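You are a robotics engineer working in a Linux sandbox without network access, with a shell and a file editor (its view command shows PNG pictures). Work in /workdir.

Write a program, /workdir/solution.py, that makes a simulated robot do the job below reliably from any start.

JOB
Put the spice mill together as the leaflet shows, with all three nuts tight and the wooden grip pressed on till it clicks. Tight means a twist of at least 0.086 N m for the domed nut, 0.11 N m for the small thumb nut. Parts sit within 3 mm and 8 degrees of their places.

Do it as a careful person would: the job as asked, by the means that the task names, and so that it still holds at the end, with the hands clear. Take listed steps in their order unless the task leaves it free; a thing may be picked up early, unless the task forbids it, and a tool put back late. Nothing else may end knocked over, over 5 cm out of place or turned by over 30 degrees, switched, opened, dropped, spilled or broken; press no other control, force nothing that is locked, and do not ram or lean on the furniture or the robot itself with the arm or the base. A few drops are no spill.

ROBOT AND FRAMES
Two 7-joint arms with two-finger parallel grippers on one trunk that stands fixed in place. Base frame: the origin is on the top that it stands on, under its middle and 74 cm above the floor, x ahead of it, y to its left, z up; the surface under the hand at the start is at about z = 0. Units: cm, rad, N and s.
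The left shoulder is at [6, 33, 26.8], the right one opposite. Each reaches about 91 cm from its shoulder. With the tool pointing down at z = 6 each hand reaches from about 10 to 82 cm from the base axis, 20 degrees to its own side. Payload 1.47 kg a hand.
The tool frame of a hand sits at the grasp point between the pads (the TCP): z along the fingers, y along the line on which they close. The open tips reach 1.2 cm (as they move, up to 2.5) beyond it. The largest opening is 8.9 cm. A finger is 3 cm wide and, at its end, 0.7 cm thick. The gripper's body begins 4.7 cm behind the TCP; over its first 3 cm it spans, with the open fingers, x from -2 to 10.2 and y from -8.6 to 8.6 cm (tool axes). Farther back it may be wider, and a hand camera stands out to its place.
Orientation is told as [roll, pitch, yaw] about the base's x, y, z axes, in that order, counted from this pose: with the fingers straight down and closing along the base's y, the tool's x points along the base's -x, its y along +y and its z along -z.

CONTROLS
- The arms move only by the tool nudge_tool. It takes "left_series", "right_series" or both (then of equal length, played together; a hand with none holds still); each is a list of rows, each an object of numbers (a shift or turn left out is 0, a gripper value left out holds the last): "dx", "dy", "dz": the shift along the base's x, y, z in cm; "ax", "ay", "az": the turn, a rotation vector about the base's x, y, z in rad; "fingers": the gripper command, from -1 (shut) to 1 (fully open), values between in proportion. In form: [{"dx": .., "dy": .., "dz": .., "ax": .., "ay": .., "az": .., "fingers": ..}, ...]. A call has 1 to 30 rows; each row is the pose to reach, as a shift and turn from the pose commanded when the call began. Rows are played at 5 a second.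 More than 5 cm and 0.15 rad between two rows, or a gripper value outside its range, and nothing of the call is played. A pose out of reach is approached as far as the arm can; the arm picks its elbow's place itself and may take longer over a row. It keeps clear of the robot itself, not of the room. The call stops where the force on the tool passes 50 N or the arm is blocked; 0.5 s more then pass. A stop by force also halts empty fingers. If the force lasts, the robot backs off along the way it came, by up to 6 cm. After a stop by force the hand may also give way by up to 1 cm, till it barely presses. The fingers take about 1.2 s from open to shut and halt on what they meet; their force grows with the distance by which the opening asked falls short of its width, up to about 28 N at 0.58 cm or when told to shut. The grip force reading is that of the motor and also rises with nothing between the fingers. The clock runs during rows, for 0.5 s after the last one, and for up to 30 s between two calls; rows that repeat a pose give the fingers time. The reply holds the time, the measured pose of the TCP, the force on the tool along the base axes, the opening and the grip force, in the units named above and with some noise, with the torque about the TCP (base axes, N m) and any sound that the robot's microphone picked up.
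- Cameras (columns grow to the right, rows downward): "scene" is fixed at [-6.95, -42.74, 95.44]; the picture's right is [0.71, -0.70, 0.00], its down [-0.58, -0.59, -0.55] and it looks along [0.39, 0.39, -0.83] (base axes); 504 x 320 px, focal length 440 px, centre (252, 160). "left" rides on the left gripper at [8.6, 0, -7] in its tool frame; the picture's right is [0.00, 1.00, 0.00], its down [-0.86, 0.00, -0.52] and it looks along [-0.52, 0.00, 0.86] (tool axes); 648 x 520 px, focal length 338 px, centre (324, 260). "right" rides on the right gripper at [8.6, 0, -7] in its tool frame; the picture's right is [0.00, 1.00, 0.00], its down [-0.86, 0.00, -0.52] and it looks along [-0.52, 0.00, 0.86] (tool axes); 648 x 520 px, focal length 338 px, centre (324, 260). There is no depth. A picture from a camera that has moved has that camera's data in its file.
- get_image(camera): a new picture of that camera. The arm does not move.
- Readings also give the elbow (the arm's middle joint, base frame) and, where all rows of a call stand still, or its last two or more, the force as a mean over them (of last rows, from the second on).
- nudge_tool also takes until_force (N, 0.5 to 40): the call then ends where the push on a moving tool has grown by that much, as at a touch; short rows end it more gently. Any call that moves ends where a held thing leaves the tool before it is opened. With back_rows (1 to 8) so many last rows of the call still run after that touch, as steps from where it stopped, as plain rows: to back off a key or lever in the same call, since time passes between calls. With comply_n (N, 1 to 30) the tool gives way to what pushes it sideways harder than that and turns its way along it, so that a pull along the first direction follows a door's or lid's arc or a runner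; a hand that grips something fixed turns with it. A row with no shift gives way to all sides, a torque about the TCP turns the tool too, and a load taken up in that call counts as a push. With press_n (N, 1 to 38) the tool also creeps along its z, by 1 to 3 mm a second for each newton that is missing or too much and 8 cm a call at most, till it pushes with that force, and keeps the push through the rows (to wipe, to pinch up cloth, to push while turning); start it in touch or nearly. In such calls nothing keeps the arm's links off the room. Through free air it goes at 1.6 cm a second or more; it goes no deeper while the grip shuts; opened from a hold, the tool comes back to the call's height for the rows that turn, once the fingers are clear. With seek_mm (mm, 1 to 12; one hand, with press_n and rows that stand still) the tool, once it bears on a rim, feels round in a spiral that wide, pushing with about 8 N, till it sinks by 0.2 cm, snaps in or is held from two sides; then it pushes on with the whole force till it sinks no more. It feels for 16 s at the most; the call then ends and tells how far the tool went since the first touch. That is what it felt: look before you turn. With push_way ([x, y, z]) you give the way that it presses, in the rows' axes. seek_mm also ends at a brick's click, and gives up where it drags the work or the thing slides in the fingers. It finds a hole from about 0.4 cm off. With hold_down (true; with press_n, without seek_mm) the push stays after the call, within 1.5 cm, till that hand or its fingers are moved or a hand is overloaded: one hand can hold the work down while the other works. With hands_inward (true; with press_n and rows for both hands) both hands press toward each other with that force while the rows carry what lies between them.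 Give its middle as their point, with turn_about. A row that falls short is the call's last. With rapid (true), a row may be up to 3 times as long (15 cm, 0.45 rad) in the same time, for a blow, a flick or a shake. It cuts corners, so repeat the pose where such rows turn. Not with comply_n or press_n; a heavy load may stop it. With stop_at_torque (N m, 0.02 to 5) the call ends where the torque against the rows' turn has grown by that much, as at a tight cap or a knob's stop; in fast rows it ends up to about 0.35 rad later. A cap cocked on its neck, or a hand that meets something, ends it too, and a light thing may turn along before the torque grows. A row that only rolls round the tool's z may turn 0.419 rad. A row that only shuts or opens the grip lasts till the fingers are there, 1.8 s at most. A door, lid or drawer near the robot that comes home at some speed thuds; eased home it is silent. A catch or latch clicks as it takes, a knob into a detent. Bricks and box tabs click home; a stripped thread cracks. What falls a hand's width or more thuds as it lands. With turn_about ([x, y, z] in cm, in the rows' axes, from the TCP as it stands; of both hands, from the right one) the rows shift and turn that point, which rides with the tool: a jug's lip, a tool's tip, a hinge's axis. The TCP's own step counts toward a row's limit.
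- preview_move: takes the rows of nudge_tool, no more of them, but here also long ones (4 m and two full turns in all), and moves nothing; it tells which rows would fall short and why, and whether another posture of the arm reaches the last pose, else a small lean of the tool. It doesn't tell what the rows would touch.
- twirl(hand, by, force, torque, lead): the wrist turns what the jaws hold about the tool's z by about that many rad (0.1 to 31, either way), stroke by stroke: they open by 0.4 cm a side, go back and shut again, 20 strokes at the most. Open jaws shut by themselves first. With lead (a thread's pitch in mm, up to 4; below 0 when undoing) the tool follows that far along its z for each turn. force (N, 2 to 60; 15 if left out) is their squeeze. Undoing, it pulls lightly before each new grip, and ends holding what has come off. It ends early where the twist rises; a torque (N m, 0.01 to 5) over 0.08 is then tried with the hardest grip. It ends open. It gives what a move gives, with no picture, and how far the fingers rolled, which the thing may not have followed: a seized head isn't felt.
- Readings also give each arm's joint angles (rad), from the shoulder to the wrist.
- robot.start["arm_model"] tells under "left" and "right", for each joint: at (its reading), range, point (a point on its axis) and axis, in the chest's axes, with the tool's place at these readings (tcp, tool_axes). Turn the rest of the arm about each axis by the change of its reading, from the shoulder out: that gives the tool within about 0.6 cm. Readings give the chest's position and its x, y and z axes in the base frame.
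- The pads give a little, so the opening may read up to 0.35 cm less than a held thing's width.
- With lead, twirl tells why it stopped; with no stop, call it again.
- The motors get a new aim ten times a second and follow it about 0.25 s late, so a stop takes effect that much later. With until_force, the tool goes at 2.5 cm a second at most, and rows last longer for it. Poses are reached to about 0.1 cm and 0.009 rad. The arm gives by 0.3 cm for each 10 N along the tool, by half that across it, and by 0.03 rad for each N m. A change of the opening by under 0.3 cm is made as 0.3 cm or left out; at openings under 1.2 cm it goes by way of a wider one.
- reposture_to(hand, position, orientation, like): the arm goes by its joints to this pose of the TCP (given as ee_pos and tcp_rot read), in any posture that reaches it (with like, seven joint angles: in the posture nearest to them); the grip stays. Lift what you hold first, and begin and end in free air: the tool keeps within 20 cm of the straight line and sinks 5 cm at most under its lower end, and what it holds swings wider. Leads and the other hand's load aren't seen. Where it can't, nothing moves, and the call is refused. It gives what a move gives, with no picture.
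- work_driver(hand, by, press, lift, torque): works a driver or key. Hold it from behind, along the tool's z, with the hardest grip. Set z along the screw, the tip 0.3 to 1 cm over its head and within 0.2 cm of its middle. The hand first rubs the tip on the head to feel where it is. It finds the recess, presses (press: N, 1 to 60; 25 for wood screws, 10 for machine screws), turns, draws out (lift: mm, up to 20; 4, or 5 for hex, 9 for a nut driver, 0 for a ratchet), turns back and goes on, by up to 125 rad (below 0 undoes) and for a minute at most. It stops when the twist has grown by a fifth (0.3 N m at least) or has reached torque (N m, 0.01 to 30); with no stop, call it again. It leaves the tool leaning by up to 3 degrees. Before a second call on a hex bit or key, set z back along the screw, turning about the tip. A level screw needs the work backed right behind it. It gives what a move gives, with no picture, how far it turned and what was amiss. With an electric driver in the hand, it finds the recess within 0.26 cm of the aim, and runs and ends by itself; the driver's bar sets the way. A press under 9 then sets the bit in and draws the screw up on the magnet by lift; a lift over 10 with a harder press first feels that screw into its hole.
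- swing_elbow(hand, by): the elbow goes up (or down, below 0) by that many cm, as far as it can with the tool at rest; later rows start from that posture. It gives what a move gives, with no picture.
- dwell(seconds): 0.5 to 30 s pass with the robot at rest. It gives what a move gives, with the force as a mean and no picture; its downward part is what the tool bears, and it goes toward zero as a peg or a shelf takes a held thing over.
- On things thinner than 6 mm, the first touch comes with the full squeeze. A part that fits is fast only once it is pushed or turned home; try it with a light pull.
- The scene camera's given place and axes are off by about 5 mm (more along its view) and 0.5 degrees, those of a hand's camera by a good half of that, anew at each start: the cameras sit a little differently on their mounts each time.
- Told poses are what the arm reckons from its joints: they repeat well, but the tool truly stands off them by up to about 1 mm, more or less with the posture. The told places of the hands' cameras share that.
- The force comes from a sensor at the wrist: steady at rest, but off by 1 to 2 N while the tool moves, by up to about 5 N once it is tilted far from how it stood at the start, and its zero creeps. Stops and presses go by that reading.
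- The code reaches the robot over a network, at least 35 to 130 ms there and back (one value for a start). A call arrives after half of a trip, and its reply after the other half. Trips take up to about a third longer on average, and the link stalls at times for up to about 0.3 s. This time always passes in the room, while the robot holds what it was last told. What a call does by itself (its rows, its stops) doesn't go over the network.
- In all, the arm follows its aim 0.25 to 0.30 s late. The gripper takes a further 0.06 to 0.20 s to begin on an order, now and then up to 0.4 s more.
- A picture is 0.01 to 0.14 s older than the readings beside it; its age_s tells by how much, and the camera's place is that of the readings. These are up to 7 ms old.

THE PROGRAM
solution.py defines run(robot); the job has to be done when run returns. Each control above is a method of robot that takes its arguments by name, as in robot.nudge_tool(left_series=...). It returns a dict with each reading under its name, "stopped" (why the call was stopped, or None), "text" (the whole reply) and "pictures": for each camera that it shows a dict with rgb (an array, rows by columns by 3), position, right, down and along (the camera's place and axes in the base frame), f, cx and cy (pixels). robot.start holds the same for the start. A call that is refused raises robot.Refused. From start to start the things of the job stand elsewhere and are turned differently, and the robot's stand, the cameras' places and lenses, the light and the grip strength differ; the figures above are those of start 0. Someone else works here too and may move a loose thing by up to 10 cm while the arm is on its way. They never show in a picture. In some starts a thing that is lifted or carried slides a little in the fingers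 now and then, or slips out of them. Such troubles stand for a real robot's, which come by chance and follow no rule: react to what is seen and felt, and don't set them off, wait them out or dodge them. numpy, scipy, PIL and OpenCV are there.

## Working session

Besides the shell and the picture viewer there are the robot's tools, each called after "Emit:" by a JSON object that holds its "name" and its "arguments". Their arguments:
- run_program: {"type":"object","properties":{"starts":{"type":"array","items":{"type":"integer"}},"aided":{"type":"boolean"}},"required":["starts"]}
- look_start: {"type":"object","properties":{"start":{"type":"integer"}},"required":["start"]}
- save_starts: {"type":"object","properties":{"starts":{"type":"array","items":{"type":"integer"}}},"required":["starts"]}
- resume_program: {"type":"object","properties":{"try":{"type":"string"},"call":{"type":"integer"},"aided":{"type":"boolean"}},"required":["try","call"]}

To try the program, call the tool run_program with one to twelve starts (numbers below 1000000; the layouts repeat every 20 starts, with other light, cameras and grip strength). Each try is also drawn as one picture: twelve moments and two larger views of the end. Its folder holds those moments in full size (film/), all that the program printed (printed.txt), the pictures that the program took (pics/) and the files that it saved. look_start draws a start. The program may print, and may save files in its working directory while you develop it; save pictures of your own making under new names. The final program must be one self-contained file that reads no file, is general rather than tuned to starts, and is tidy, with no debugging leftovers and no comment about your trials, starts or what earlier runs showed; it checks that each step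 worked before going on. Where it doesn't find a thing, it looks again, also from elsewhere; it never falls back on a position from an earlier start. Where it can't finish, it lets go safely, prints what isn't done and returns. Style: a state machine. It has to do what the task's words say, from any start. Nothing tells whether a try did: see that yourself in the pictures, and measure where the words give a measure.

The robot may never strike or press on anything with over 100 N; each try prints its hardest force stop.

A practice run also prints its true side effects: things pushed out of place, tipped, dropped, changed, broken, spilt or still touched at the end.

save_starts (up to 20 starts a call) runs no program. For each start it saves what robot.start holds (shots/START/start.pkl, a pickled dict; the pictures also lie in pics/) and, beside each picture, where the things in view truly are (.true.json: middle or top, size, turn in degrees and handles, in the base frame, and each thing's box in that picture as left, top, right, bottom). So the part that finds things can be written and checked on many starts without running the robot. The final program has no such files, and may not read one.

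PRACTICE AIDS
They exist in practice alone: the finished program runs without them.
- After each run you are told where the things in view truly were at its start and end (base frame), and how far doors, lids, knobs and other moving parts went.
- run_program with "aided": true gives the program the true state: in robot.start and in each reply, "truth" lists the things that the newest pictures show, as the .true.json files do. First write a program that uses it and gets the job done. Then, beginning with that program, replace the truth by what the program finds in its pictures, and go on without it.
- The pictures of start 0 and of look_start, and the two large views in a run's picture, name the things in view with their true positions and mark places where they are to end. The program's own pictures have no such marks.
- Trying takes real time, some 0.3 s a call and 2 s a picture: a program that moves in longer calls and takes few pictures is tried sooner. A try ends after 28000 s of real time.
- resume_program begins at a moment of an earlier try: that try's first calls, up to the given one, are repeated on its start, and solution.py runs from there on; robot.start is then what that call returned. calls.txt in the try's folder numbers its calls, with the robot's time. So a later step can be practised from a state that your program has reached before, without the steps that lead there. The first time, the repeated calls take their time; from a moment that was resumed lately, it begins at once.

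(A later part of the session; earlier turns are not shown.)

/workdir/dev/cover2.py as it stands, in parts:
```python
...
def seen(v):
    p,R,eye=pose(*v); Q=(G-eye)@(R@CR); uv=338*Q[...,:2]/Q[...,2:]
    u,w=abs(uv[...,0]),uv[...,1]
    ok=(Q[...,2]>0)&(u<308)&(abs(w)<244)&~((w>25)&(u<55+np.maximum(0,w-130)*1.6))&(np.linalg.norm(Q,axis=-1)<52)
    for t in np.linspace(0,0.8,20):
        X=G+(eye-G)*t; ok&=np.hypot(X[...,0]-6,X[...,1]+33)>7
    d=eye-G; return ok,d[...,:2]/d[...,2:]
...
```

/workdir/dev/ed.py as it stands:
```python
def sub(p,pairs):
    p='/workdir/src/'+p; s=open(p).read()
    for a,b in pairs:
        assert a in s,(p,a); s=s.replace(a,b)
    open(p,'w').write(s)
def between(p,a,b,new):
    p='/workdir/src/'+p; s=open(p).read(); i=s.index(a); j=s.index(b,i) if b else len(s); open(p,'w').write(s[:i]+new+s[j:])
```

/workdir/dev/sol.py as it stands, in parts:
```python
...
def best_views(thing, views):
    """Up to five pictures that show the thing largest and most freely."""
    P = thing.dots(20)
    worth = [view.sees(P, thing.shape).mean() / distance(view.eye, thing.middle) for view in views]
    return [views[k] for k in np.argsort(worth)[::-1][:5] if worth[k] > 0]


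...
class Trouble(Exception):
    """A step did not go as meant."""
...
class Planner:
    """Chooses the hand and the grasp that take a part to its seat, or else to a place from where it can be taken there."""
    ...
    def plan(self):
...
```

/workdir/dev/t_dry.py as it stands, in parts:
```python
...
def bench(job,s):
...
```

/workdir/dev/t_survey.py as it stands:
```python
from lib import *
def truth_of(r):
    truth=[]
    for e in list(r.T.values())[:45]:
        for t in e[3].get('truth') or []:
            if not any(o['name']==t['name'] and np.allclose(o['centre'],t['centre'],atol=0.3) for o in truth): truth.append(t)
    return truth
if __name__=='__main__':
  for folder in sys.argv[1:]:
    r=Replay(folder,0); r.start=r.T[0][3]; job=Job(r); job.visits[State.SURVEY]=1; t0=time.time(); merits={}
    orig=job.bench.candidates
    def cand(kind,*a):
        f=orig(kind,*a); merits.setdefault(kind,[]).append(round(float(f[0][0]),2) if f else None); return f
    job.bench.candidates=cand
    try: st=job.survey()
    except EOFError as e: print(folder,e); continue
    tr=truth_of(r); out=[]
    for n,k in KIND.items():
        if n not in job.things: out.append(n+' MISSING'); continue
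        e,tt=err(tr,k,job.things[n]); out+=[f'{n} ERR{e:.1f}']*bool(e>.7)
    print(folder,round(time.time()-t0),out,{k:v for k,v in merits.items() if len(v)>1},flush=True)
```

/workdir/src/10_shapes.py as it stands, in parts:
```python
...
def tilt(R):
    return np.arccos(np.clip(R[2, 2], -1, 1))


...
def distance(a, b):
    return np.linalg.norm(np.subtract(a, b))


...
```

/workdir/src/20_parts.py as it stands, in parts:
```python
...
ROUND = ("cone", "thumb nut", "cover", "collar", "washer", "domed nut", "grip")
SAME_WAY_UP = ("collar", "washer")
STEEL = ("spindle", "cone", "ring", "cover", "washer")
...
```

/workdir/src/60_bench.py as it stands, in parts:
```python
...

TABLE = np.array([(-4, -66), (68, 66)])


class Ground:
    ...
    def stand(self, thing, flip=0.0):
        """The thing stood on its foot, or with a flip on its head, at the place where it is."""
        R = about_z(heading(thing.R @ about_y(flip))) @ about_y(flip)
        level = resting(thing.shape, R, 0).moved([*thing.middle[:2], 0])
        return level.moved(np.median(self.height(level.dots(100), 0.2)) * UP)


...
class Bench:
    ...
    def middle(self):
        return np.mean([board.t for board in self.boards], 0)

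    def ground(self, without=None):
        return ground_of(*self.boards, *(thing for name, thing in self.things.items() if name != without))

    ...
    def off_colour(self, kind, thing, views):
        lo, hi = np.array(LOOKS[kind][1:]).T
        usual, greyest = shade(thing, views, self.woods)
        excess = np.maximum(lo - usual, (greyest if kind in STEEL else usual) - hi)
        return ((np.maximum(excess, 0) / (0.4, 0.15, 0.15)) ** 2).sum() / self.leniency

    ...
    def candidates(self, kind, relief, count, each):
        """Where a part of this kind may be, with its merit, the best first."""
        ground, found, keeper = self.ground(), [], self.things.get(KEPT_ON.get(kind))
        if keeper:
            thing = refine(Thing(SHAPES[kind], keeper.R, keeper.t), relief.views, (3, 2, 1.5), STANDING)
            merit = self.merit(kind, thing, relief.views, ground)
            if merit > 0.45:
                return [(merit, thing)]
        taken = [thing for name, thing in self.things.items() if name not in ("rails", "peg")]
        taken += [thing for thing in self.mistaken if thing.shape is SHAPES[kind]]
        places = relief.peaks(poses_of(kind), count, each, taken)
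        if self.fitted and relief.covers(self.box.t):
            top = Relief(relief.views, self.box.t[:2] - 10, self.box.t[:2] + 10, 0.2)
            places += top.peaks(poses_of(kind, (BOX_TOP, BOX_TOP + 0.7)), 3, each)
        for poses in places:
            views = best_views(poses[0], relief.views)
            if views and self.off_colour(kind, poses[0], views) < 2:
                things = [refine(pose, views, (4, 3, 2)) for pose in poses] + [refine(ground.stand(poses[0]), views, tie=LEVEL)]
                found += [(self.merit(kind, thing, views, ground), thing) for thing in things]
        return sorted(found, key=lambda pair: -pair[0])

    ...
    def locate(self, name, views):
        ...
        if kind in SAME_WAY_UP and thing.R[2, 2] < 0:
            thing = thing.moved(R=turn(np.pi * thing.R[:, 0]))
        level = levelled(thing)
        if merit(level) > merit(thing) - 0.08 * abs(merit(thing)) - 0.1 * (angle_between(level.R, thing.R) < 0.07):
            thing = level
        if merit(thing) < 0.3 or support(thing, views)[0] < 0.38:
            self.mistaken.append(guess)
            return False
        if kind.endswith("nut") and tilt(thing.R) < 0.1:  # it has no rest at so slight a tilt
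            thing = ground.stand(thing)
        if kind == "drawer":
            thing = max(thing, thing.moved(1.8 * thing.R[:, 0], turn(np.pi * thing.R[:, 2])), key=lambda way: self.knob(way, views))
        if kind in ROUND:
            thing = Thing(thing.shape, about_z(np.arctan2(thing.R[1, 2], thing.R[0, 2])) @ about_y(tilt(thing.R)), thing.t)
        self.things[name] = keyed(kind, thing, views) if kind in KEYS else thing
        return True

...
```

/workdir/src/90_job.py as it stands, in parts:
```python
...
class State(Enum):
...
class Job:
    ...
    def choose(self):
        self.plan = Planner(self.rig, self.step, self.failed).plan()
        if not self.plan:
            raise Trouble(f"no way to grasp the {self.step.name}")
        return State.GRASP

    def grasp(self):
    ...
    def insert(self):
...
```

```bash
cd /workdir; for r in runs/033_* runs/032_* runs/031_*; do echo "$r: $(grep -a -A12 'FIND washer' $r/log.txt | grep -a '=> CHOOSE' | head -1 | cut -c13-120) || $(grep -a -A1 'CHOOSE washer' $r/log.txt | grep -a 'GRASP' | head -1 | cut -c20-120) || $(grep -a -A7 'GRASP washer' $r/log.txt | grep -a 'uf=4' | head -1 | cut -c1-50)"; done
```

```text
runs/033_start121: cpu 1.0 washer at [22.53 -5.02  2.19] tilt 2 yaw 89 | err [ 0.03 -0.02  0.19] tilt 0 yaw 0 || left seat True cost 0.9 x 0.0 lean 0.00 aside 0 depth 0.15 open 3.4 drop 0.35 || 
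runs/033_start123: cpu 0.4 washer at [22.55 -4.96  1.95] tilt 0 yaw -12 | err [ 0.05  0.04 -0.05] tilt 0 yaw 0 || left seat True cost 1.3 x 0.0 lean 0.00 aside 0 depth 0.25 open 3.0 drop 0.50 || 
runs/033_start126: cpu 0.6 washer at [22.59 -5.01  1.95] tilt 0 yaw 129 | err [ 0.09 -0.01 -0.05] tilt 0 yaw 0 || left seat True cost 1.3 x 0.0 lean 0.00 aside 0 depth 0.25 open 3.0 drop 0.47 || 
runs/033_start127: cpu 0.7 washer at [ 22.57 -15.04   1.94] tilt 0 yaw -13 | err [ 0.07 -0.04 -0.06] tilt 0 yaw 0 || right seat True cost 1.8 x 0.0 lean -0.20 aside 0 depth 0.25 open 3.0 drop 0.53 || 
runs/033_start128: cpu 0.7 washer at [ 17.5  -15.01   1.95] tilt 0 yaw 38 | err [-0.   -0.01 -0.05] tilt 0 yaw 0 || right seat True cost 1.9 x 0.0 lean -0.20 aside 0 depth 0.25 open 3.0 drop 0.51 || 
runs/033_start130: cpu 0.8 washer at [ 17.45 -14.92   1.95] tilt 0 yaw 86 | err [-0.05  0.08 -0.05] tilt 0 yaw 0 || right seat True cost 2.0 x 0.0 lean -0.20 aside 0 depth 0.25 open 3.0 drop 0.58 || 
runs/033_start131: cpu 0.5 washer at [ 17.5  -10.01   1.95] tilt 0 yaw -53 | err [-0.   -0.01 -0.05] tilt 0 yaw 0 || right seat True cost 1.7 x 0.0 lean -0.20 aside 0 depth 0.25 open 3.0 drop 0.54 || 
runs/033_start133: cpu 0.6 washer at [ 22.54 -15.     1.95] tilt 0 yaw 3 | err [ 0.04 -0.   -0.05] tilt 0 yaw 0 || right seat True cost 1.8 x 0.0 lean -0.20 aside 0 depth 0.25 open 3.0 drop 0.56 || 
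runs/033_start134: cpu 0.4 washer at [ 22.58 -14.98   1.94] tilt 0 yaw 34 | err [ 0.08  0.02 -0.06] tilt 0 yaw 0 || right seat True cost 1.8 x 0.0 lean -0.20 aside 0 depth 0.25 open 3.0 drop 0.47 || 
runs/033_start136: cpu 0.7 washer at [ 17.5  -10.1    1.94] tilt 0 yaw 28 | err [-0.   -0.1  -0.06] tilt 0 yaw 0 || right seat True cost 1.7 x 0.0 lean -0.20 aside 0 depth 0.25 open 3.0 drop 0.51 || 
runs/033_start137: cpu 0.5 washer at [ 22.51 -14.94   1.95] tilt 0 yaw 38 | err [ 0.01  0.06 -0.05] tilt 0 yaw 0 || right seat True cost 1.8 x 0.0 lean -0.20 aside 0 depth 0.25 open 3.0 drop 0.60 || 
runs/033_start138: cpu 0.9 washer at [ 22.56 -35.     1.94] tilt 0 yaw 37 | err [ 0.06  0.   -0.06] tilt 0 yaw 0 || right seat True cost 2.4 x 0.0 lean -0.39 aside -0.4 depth 0.25 open 3.0 drop 0.60 || 
runs/032_start100: cpu 0.7 washer at [ 22.51 -14.92   1.95] tilt 0 yaw -1 | err [ 0.01  0.08 -0.05] tilt 0 yaw 0 || right seat True cost 1.7 x 0.0 lean -0.39 aside 0 depth 0.25 open 3.0 drop 0.58 || 
runs/032_start102: cpu 0.6 washer at [22.38 -4.98  1.95] tilt 0 yaw 155 | err [-0.12  0.02 -0.05] tilt 0 yaw 0 || left seat True cost 1.3 x 0.0 lean 0.00 aside 0 depth 0.25 open 3.0 drop 0.47 || 
runs/032_start104: cpu 0.6 washer at [22.54 -9.98  1.95] tilt 0 yaw 16 | err [ 0.04  0.02 -0.05] tilt 0 yaw 0 || right seat True cost 1.5 x 0.0 lean -0.20 aside 0 depth 0.25 open 3.0 drop 0.48 || 
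runs/032_start105: cpu 0.5 washer at [ 22.55 -14.96   1.95] tilt 0 yaw -29 | err [ 0.05  0.04 -0.05] tilt 0 yaw 0 || right seat True cost 1.7 x 0.0 lean -0.20 aside 0 depth 0.25 open 3.0 drop 0.54 || 
runs/032_start106: cpu 0.6 washer at [22.52 -5.02  1.95] tilt 0 yaw -13 | err [ 0.02 -0.02 -0.05] tilt 0 yaw 0 || left seat True cost 1.3 x 0.0 lean 0.00 aside 0 depth 0.25 open 3.0 drop 0.48 || 
runs/032_start107: cpu 0.7 washer at [ 22.56 -15.03   1.94] tilt 0 yaw -54 | err [ 0.06 -0.03 -0.06] tilt 0 yaw 0 || right seat True cost 1.8 x 0.0 lean -0.20 aside 0 depth 0.25 open 3.0 drop 0.51 || 
runs/032_start108:  ||  || 
runs/032_start109: cpu 0.7 washer at [ 22.49 -19.99   1.94] tilt 0 yaw 15 | err [-0.01  0.01 -0.06] tilt 0 yaw 0 || right seat True cost 2.0 x 0.0 lean -0.20 aside 0 depth 0.25 open 3.0 drop 0.56 || 
runs/032_start112: cpu 0.7 washer at [17.5  -9.97  1.95] tilt 0 yaw 5 | err [ 0.    0.03 -0.05] tilt 0 yaw 0 || right seat True cost 1.7 x 0.0 lean -0.20 aside 0 depth 0.25 open 3.0 drop 0.48 || 
runs/032_start114:  ||  || 
runs/032_start115: cpu 0.6 washer at [22.53 -4.96  1.95] tilt 0 yaw 4 | err [ 0.03  0.04 -0.05] tilt 0 yaw 0 || left seat True cost 1.3 x 0.0 lean 0.00 aside 0 depth 0.25 open 3.0 drop 0.47 || 
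runs/032_start119: cpu 0.8 washer at [17.48 -9.97  1.94] tilt 0 yaw -18 | err [-0.02  0.03 -0.06] tilt 0 yaw 0 || right seat True cost 1.8 x 0.0 lean -0.20 aside 0.4 depth 0.25 open 3.0 drop 0.59 || 
runs/031_start41: cpu 0.6 washer at [22.58 -4.98  1.95] tilt 0 yaw 107 | err [ 0.08  0.02 -0.05] tilt 0 yaw 0 || left seat True cost 1.3 x 0.0 lean 0.00 aside 0 depth 0.25 open 3.0 drop 0.47 || 
runs/031_start43: cpu 0.7 washer at [22.52 -4.96  1.95] tilt 0 yaw 122 | err [ 0.02  0.04 -0.05] tilt 0 yaw 0 || left seat True cost 1.4 x 0.0 lean 0.00 aside 0 depth 0.25 open 3.0 drop 0.51 || 
runs/031_start45:  ||  || 
runs/031_start47:  ||  || 
runs/031_start49: cpu 0.6 washer at [ 22.51 -20.05   1.94] tilt 0 yaw 90 | err [ 0.01 -0.05 -0.06] tilt 0 yaw 0 || right seat True cost 2.0 x 0.0 lean -0.20 aside 0 depth 0.25 open 3.0 drop 0.60 || 
runs/031_start50: cpu 1.0 washer at [ 17.57 -14.99   1.95] tilt 0 yaw 1 | err [ 0.07  0.01 -0.05] tilt 0 yaw 0 || right seat True cost 2.0 x 0.0 lean -0.20 aside 0 depth 0.25 open 3.0 drop 0.56 || 
runs/031_start52:  ||  || 
runs/031_start53: cpu 0.8 washer at [ 22.52 -14.98   1.95] tilt 0 yaw 47 | err [ 0.02  0.02 -0.05] tilt 0 yaw 0 || right seat True cost 1.8 x 0.0 lean -0.20 aside 0 depth 0.25 open 3.0 drop 0.54 || 
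runs/031_start54: cpu 0.5 washer at [ 22.58 -14.97   1.94] tilt 0 yaw 36 | err [ 0.08  0.03 -0.06] tilt 0 yaw 0 || right seat True cost 1.7 x 0.0 lean -0.39 aside 0 depth 0.25 open 3.0 drop 0.57 || 
runs/031_start56: cpu 0.8 washer at [17.55 -9.98  2.03] tilt 1 yaw 30 | err [0.05 0.02 0.03] tilt 0 yaw 0 || right seat True cost 1.6 x 0.0 lean 0.00 aside 0 depth 0.05 open 3.4 drop 0.32 || 
runs/031_start57: cpu 0.7 washer at [ 22.46 -15.05   1.95] tilt 0 yaw 11 | err [-0.04 -0.05 -0.05] tilt 0 yaw 0 || right seat True cost 1.8 x 0.0 lean -0.20 aside 0 depth 0.25 open 3.0 drop 0.55 || 
runs/031_start58: cpu 1.1 washer at [ 22.46 -34.94   1.94] tilt 0 yaw 1 | err [-0.04  0.06 -0.06] tilt 0 yaw 0 || right seat True cost 2.3 x 0.0 lean -0.39 aside 1 depth 0.25 open 3.0 drop 0.53 || 
```

```bash
cd /workdir; export OMP_NUM_THREADS=1 OPENBLAS_NUM_THREADS=1; cat > /tmp/e.py <<'EOF'
import sys; sys.path.insert(0,'dev')
from ed import *
sub('60_bench.py', [
("TABLE = np.array([(-4, -66), (68, 66)])\n", "TABLE = np.array([(-4, -66), (68, 66)])\nROBOT_FEET = [(6, 33), (0, 0), (6, -33)]\n"),
("""            views = best_views(poses[0], relief.views)
            if views and self.off_colour(kind, poses[0], views) < 2:
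""", """            views, on_robot = best_views(poses[0], relief.views), any(distance(poses[0].middle[:2], foot) < 8.5 for foot in ROBOT_FEET)
            if views and not on_robot and self.off_colour(kind, poses[0], views) < 2:
"""),
("""        if kind.endswith("nut") and tilt(thing.R) < 0.1:  # it has no rest at so slight a tilt
            thing = ground.stand(thing)
""", """        if kind in SMALL and tilt(thing.R) < 0.1 and distance(ground.stand(thing).t, thing.t) < 0.45:  # it has no rest at so slight a tilt
            thing = ground.stand(thing)
"""),
])
sub('20_parts.py', [
('SAME_WAY_UP = ', 'SMALL = ("cone", "thumb nut", "collar", "washer", "domed nut", "grip")\nSAME_WAY_UP = '),
])
sub('90_job.py', [
("""        if not self.plan:
            raise Trouble(f"no way to grasp the {self.step.name}")
        return State.GRASP
""", """        if self.plan:
            return State.GRASP
        print(f"No way to grasp the {self.step.name} as it was seen.")
        if self.visits[State.CHOOSE] % 2:
            return State.FIND
        self.bench.mistaken.append(self.part)
        self.searches = 1
        return State.SEARCH
"""),
])
EOF
python /tmp/e.py; grep -n "def distance" -A3 src/10_shapes.py; cat dev/build.py; cat dev/dry_all.sh; sed -n 1,140p src/debug.py
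```

```text
60:def distance(a, b):
61-    return np.linalg.norm(np.subtract(a, b))
62-
63-
import glob,sys
def source(debug=None):
    s=''.join(open(f).read() for f in sorted(glob.glob('/workdir/src/[0-9]*.py')))
    for d in (debug.split(',') if debug else []): s+='\n\n'+open(f'/workdir/src/{d}.py').read()
    return s.rstrip('\n')+'\n'
if __name__=='__main__':
    s=source(sys.argv[1] if len(sys.argv)>1 else None)
    for a in sys.argv[2:]:
        k=a.split('=')[0]; assert f'\n{k} = None\n' in s; s=s.replace(f'\n{k} = None\n',f'\n{k} = {a.split("=",1)[1]}\n')
    compile(s,'s','exec'); open('/workdir/solution.py','w').write(s)
export OMP_NUM_THREADS=1 OPENBLAS_NUM_THREADS=1
cd /workdir
echo "$@" | tr ' ' '\n' | xargs -P2 -I{} sh -c 'timeout 200 python dev/t_dry.py {} > /tmp/dry{}.txt 2>&1'
for s in "$@"; do tail -4 /tmp/dry$s.txt; done
# ================================================================ development harness
import os, pickle, time, traceback

cv2.setNumThreads(1)
RESUME = None
STOP_AFTER = None
TRUE = {'spice mill box': 'box', 'spice drawer': 'drawer', 'mill spindle': 'spindle', 'cone burr': 'cone', 'ring burr': 'ring',
        'red hopper': 'hopper', 'hopper cover': 'cover', 'spacer collar': 'collar', 'iron crank': 'crank', 'crank washer': 'washer',
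        'small thumb nut': 'thumb nut', 'domed nut': 'domed nut', 'wooden crank grip': 'grip'}
SHAPE_NAME = {id(shape): name for name, shape in SHAPES.items()}


def pack(t):
    return SHAPE_NAME.get(id(t.shape)) or t.shape.solids[0].hi, t.R, t.t


def unpack(p):
    shape = SHAPES[p[0]] if isinstance(p[0], str) else Shape([Block(both(p[0][0]), both(p[0][1]), (0, p[0][2]))], gap=5)
    return Thing(shape, p[1], p[2])


def snapshot(job):
    b = job.bench
    return dict(things={n: pack(t) for n, t in b.things.items()}, boards=[pack(t) for t in b.boards], fitted=list(b.fitted),
                woods=b.woods, mistaken=[pack(t) for t in b.mistaken], mounts=[h.mount for h in job.rig.hands],
                reply={k: v for k, v in job.rig.reply.items() if k != 'pictures'})


def restore(job, s):
    b = job.bench
    b.things.clear()
    b.things.update({n: unpack(p) for n, p in s['things'].items()})
    b.boards, b.fitted, b.woods, b.mistaken = [unpack(p) for p in s['boards']], list(s['fitted']), s['woods'], [unpack(p) for p in s['mistaken']]
    job.rig.reply = s['reply']
    for h, m in zip(job.rig.hands, s['mounts']):
        h.mount = m
        h.read()


class Recorder:
    def __init__(self, robot, n=0, start=None):
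        self.robot, self.n, self.Refused, self.truth, self.clock = robot, n, robot.Refused, [], 0
        self.start = {**(start or {}), **robot.start}
        self.tape, self.log = open('tape.pkl', 'wb'), open('log.txt', 'w')
        self.keep('start', {}, self.start)

    def say(self, text):
        self.log.write(text + '\n')
        self.log.flush()

    def keep(self, control, arguments, reply):
        r = {k: v for k, v in reply.items() if k != 'pictures'}
        r['pictures'] = {s: {k: v for k, v in p.items() if k != 'rgb'} for s, p in reply.get('pictures', {}).items()}
        pickle.dump((self.n, control, arguments, r), self.tape)
        self.tape.flush()
        if control == 'get_image' and reply.get('truth'):
            self.truth = reply['truth']
        self.clock = reply.get('clock', self.clock)

    def __getattr__(self, control):
        def call(**a):
            self.n += 1
            try:
                r = getattr(self.robot, control)(**a)
            except self.robot.Refused as e:
                self.keep(control, a, {'refused': str(e)})
                self.say(f'    {self.n} {control} REFUSED {e}')
                raise
            self.keep(control, a, r)
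            if control == 'get_image':
                self.say(f"    {self.n} pic {a['camera']}")
            else:
                s = a.get('hand') or ('left' if 'left_series' in a else 'right')
                rows = a.get(s + '_series', [])
                o = ' '.join(f'{k}={v:.2g}' for k, v in a.items() if isinstance(v, (int, float)))
                f = lambda k, n=2: ','.join(f'{x:.{n}f}' for x in r[f'{s}_{k}'])
                self.say(f"    {self.n} {s[0]} {len(rows) or control} {o} p {f('ee_pos')} r {f('tcp_rot')} w {r[s + '_grip_width']:.2f} F {f('ft_force', 1)} Tz {r[s + '_ft_torque'][2]:.3f}"
                         + (f" STOP {r['stopped'][:60]}" if r['stopped'] else '') + (f" HEARD {r['heard']}" if r.get('heard') else ''))
            return r
        return call


def compare(job, truth, name):
    thing = job.things.get(name)
    found = [t for t in truth if TRUE.get(t['name']) == KIND.get(name, name)]
    if thing is None:
        return f'{name}: unknown'
    text = f"{name} at {np.round(thing.middle, 2)} tilt {np.degrees(tilt(thing.R)):.0f} yaw {np.degrees(heading(thing.R)):.0f}"
    if found:
        t = min(found, key=lambda t: distance(t['centre'], thing.middle))
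        text += f" | err {np.round(thing.middle - t['centre'], 2)} tilt {t['tilt']} yaw {t['yaw'] + 90:.0f}"
    return text


def instrument(job, rec):
    def wrapped(f, name):
        def g():
            if name == 'NEXT_PART':
                pickle.dump(snapshot(job), open(f'snap_{rec.n}.pkl', 'wb'))
                if STOP_AFTER in job.bench.fitted:
                    return State.FINISH
            t0, result = time.process_time(), 'TROUBLE'
            rec.say(f"[{rec.n} {rec.clock:.0f}s] {name} {job.step.name if job.step else ''}")
            try:
                result = f()
                return result
            except Trouble as e:
                result = f'TROUBLE {e}'
                raise
            finally:
                text = f"  => {getattr(result, 'name', result)} cpu {time.process_time() - t0:.1f}"
                if name == 'CHOOSE' and job.plan:
                    p = job.plan
                    text += f" {p.hand.side} seat {p.to_seat} cost {p.cost:.1f} x {p.pinch.band.x} {'lean %.2f aside %s depth %s' % (p.pinch.lean, p.pinch.aside, p.pinch.depth) if isinstance(p.pinch, Pinch) else 'SNATCH'} open {p.opening:.1f} drop {p.goal.drop:.2f}"
                elif name == 'SURVEY':
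                    text += ''.join('\n     ' + compare(job, rec.truth, n) for n in ('box', *KIND))
                elif name != 'NEXT_PART':
                    text += ' ' + compare(job, rec.truth, job.step.name if job.step else 'box')
                rec.say(text)
        return g
    for state in State:
        if state is not State.FINISH:
            setattr(job, state.name.lower(), wrapped(getattr(job, state.name.lower()), state.name))


def run(robot):
    if RESUME:
        folder, n = RESUME
        rec = Recorder(robot, n, pickle.load(open('/workdir/shots/0/start.pkl', 'rb')))
    else:
        rec = Recorder(robot)
    job = Job(rec)
    instrument(job, rec)
    try:
        if RESUME:
            restore(job, pickle.load(open(f'/workdir/runs/{folder}/snap_{n}.pkl', 'rb')))
        job.run(State.NEXT_PART if RESUME else State.SURVEY)
    except Exception:
        rec.say(traceback.format_exc())
        print(traceback.format_exc()[-600:])
```

```bash
cd /workdir; export OMP_NUM_THREADS=1 OPENBLAS_NUM_THREADS=1; cat > /tmp/e.py <<'EOF'
import sys; sys.path.insert(0,'dev')
from ed import *
sub('90_job.py', [
("""        self.plan = Planner(self.rig, self.step, self.failed).plan()
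        if self.plan:
            return State.GRASP
""", """        plan = Planner(self.rig, self.step, self.failed).plan()
        if plan:
            self.plan = plan
            return State.GRASP
"""),
])
EOF
python /tmp/e.py; python dev/build.py debug; bash dev/dry_all.sh 1 8 | cut -c1-200; (cd dev; timeout 400 python t_survey.py 033_start121 033_start138 2>&1 | tail -8 | cut -c1-250)
```

```text
--- 1
The spice mill is put together.
drawe:l 2.0 l-0.2; spind:l 0.0 l0.0; cone:r>DOWN 7.1 l99.0 o0.7; cone:l 1.9 l-0.6 d0.6; ring:l 1.0 l-0.6; hoppe:l 0.7 l0.0; right:r>DOWN 1.4 l-0.6; right:l 0.1 l0.0; left :r 0.6 l0.0; cover:r 0.0 l0.0
500 137 {'FIND': 6, 'CHOOSE': 33, 'GRASP': 1, 'CARRY': 13, 'CHECK': 2}
--- 8
The spice mill is put together.
drawe:l 2.1 l-0.2; spind:l 0.0 l0.0; cone:l 1.9 l-0.6 d0.6; ring:l 0.9 l-0.6; hoppe:l>DOWN 1.3 l-0.6; hoppe:l 1.1 l0.0; right:r>DOWN 2.3 l-0.6; right:r 1.8 l0.0; left :r>DOWN 1.3 l-0.6; left :r 0.3 l0
505 138 {'FIND': 8, 'CHOOSE': 52, 'CARRY': 14, 'CHECK': 3}
033_start121 23 [] {'crank': [0.59, 0.59], 'domed nut': [0.62, 0.62], 'grip': [0.58, 0.58]}
033_start138 21 ['collar MISSING'] {'spindle': [0.55, 0.55], 'collar': [-0.18, -0.18]}
```

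```bash
cd /workdir; grep -a -A16 "SURVEY" runs/033_start138/log.txt | grep -a "collar\|spindle" | cut -c1-160; grep -a -A200 '=> SQUARE_BOX' runs/033_start138/log.txt | head -16 | cut -c1-150; grep -a "collar" runs/033_start138/log.txt | grep -a "^\[\|=>" | cut -c1-160 | head -20
```

```text
  => SQUARE_BOX cpu 24.6
     box at [ 37.03 -18.16   4.76] tilt 0 yaw -1 | err [ 0.03  0.04 -0.04] tilt 0 yaw -1
     hopper at [28.06 11.87  3.56] tilt 0 yaw 90 | err [ 0.06 -0.13  0.26] tilt 0 yaw 90
     drawer at [25.61  0.45  2.71] tilt 0 yaw -0 | err [ 0.01 -0.05  0.31] tilt 0 yaw 0
     cover at [ 27.73 -45.39   2.16] tilt 1 yaw -6 | err [0.03 0.01 0.06] tilt 0 yaw 239
     crank at [ 33.28 -31.75   2.11] tilt 0 yaw 166 | err [0.08 0.05 0.11] tilt 0 yaw 256
     spindle at [41.46 -0.83  7.46] tilt 1 yaw -0 | err [-0.04 -0.13  0.06] tilt 0 yaw 0
     washer at [ 22.47 -35.02   1.96] tilt 0 yaw -0 | err [-0.03 -0.02 -0.04] tilt 0 yaw 0
     ring at [41.53 15.76  1.8 ] tilt 0 yaw -1 | err [ 0.13 -0.14 -0.  ] tilt 0 yaw 158
     cone at [34.29 -5.38  1.85] tilt 26 yaw -11 | err [-0.01 -0.08  0.35] tilt 24 yaw 181
     collar: unknown
     domed nut at [ 41.94 -51.33   2.08] tilt 6 yaw 10 | err [0.04 0.07 0.18] tilt 0 yaw 139
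     left thumb nut at [  7.8  -54.19   1.1 ] tilt 4 yaw -2 | err [0.   0.11 0.1 ] tilt 0 yaw 212
     right thumb nut at [ 11.97 -44.61   1.  ] tilt 0 yaw -7 | err [ 0.07 -0.01  0.  ] tilt 0 yaw 146
     grip at [ 37.95 -39.33   2.18] tilt 89 yaw -9 | err [0.05 0.07 0.08] tilt 90 yaw 172
[29 46s] SQUARE_BOX 
[554 1164s] FIND collar
  => SEARCH cpu 0.0 collar: unknown
[554 1164s] SEARCH collar
  => FIND cpu 3.8 collar at [ 47.   -53.12   1.07] tilt 31 yaw 21 | err [0.1  0.08 0.07] tilt 28 yaw -59
[575 1195s] FIND collar
  => CHOOSE cpu 1.8 collar at [ 46.93 -53.13   0.98] tilt 30 yaw -20 | err [ 0.03  0.07 -0.02] tilt 28 yaw -59
[581 1210s] CHOOSE collar
[581 1210s] GRASP collar
  => CARRY cpu 0.1 collar at [ 46.98 -53.17   4.47] tilt 30 yaw -20 | err [0.08 0.03 3.47] tilt 28 yaw -59
[588 1226s] CARRY collar
  => LINE_UP cpu 2.0 collar at [ 36.86 -18.27  22.31] tilt 0 yaw 28 | err [-0.04  0.03 -0.09] tilt 2 yaw -13
[595 1238s] LINE_UP collar
  => INSERT cpu 0.5 collar at [ 36.86 -18.16  19.35] tilt 1 yaw 29 | err [-0.04 -0.06 -0.05] tilt 2 yaw -13
[600 1244s] INSERT collar
  => RELEASE cpu 0.0 collar at [ 36.88 -18.19  15.54] tilt 1 yaw 29 | err [-0.02 -0.09 -3.86] tilt 2 yaw -13
[601 1251s] RELEASE collar
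  => CHECK cpu 0.0 collar at [ 36.88 -18.19  15.54] tilt 1 yaw 29 | err [-0.02 -0.09 -3.86] tilt 2 yaw -13
[605 1257s] CHECK collar
  => NEXT_PART cpu 0.4 collar at [ 36.87 -18.15  15.52] tilt 0 yaw 28 | err [-0.03  0.05  0.02] tilt 0 yaw -13
[609 1262s] NEXT_PART collar
```

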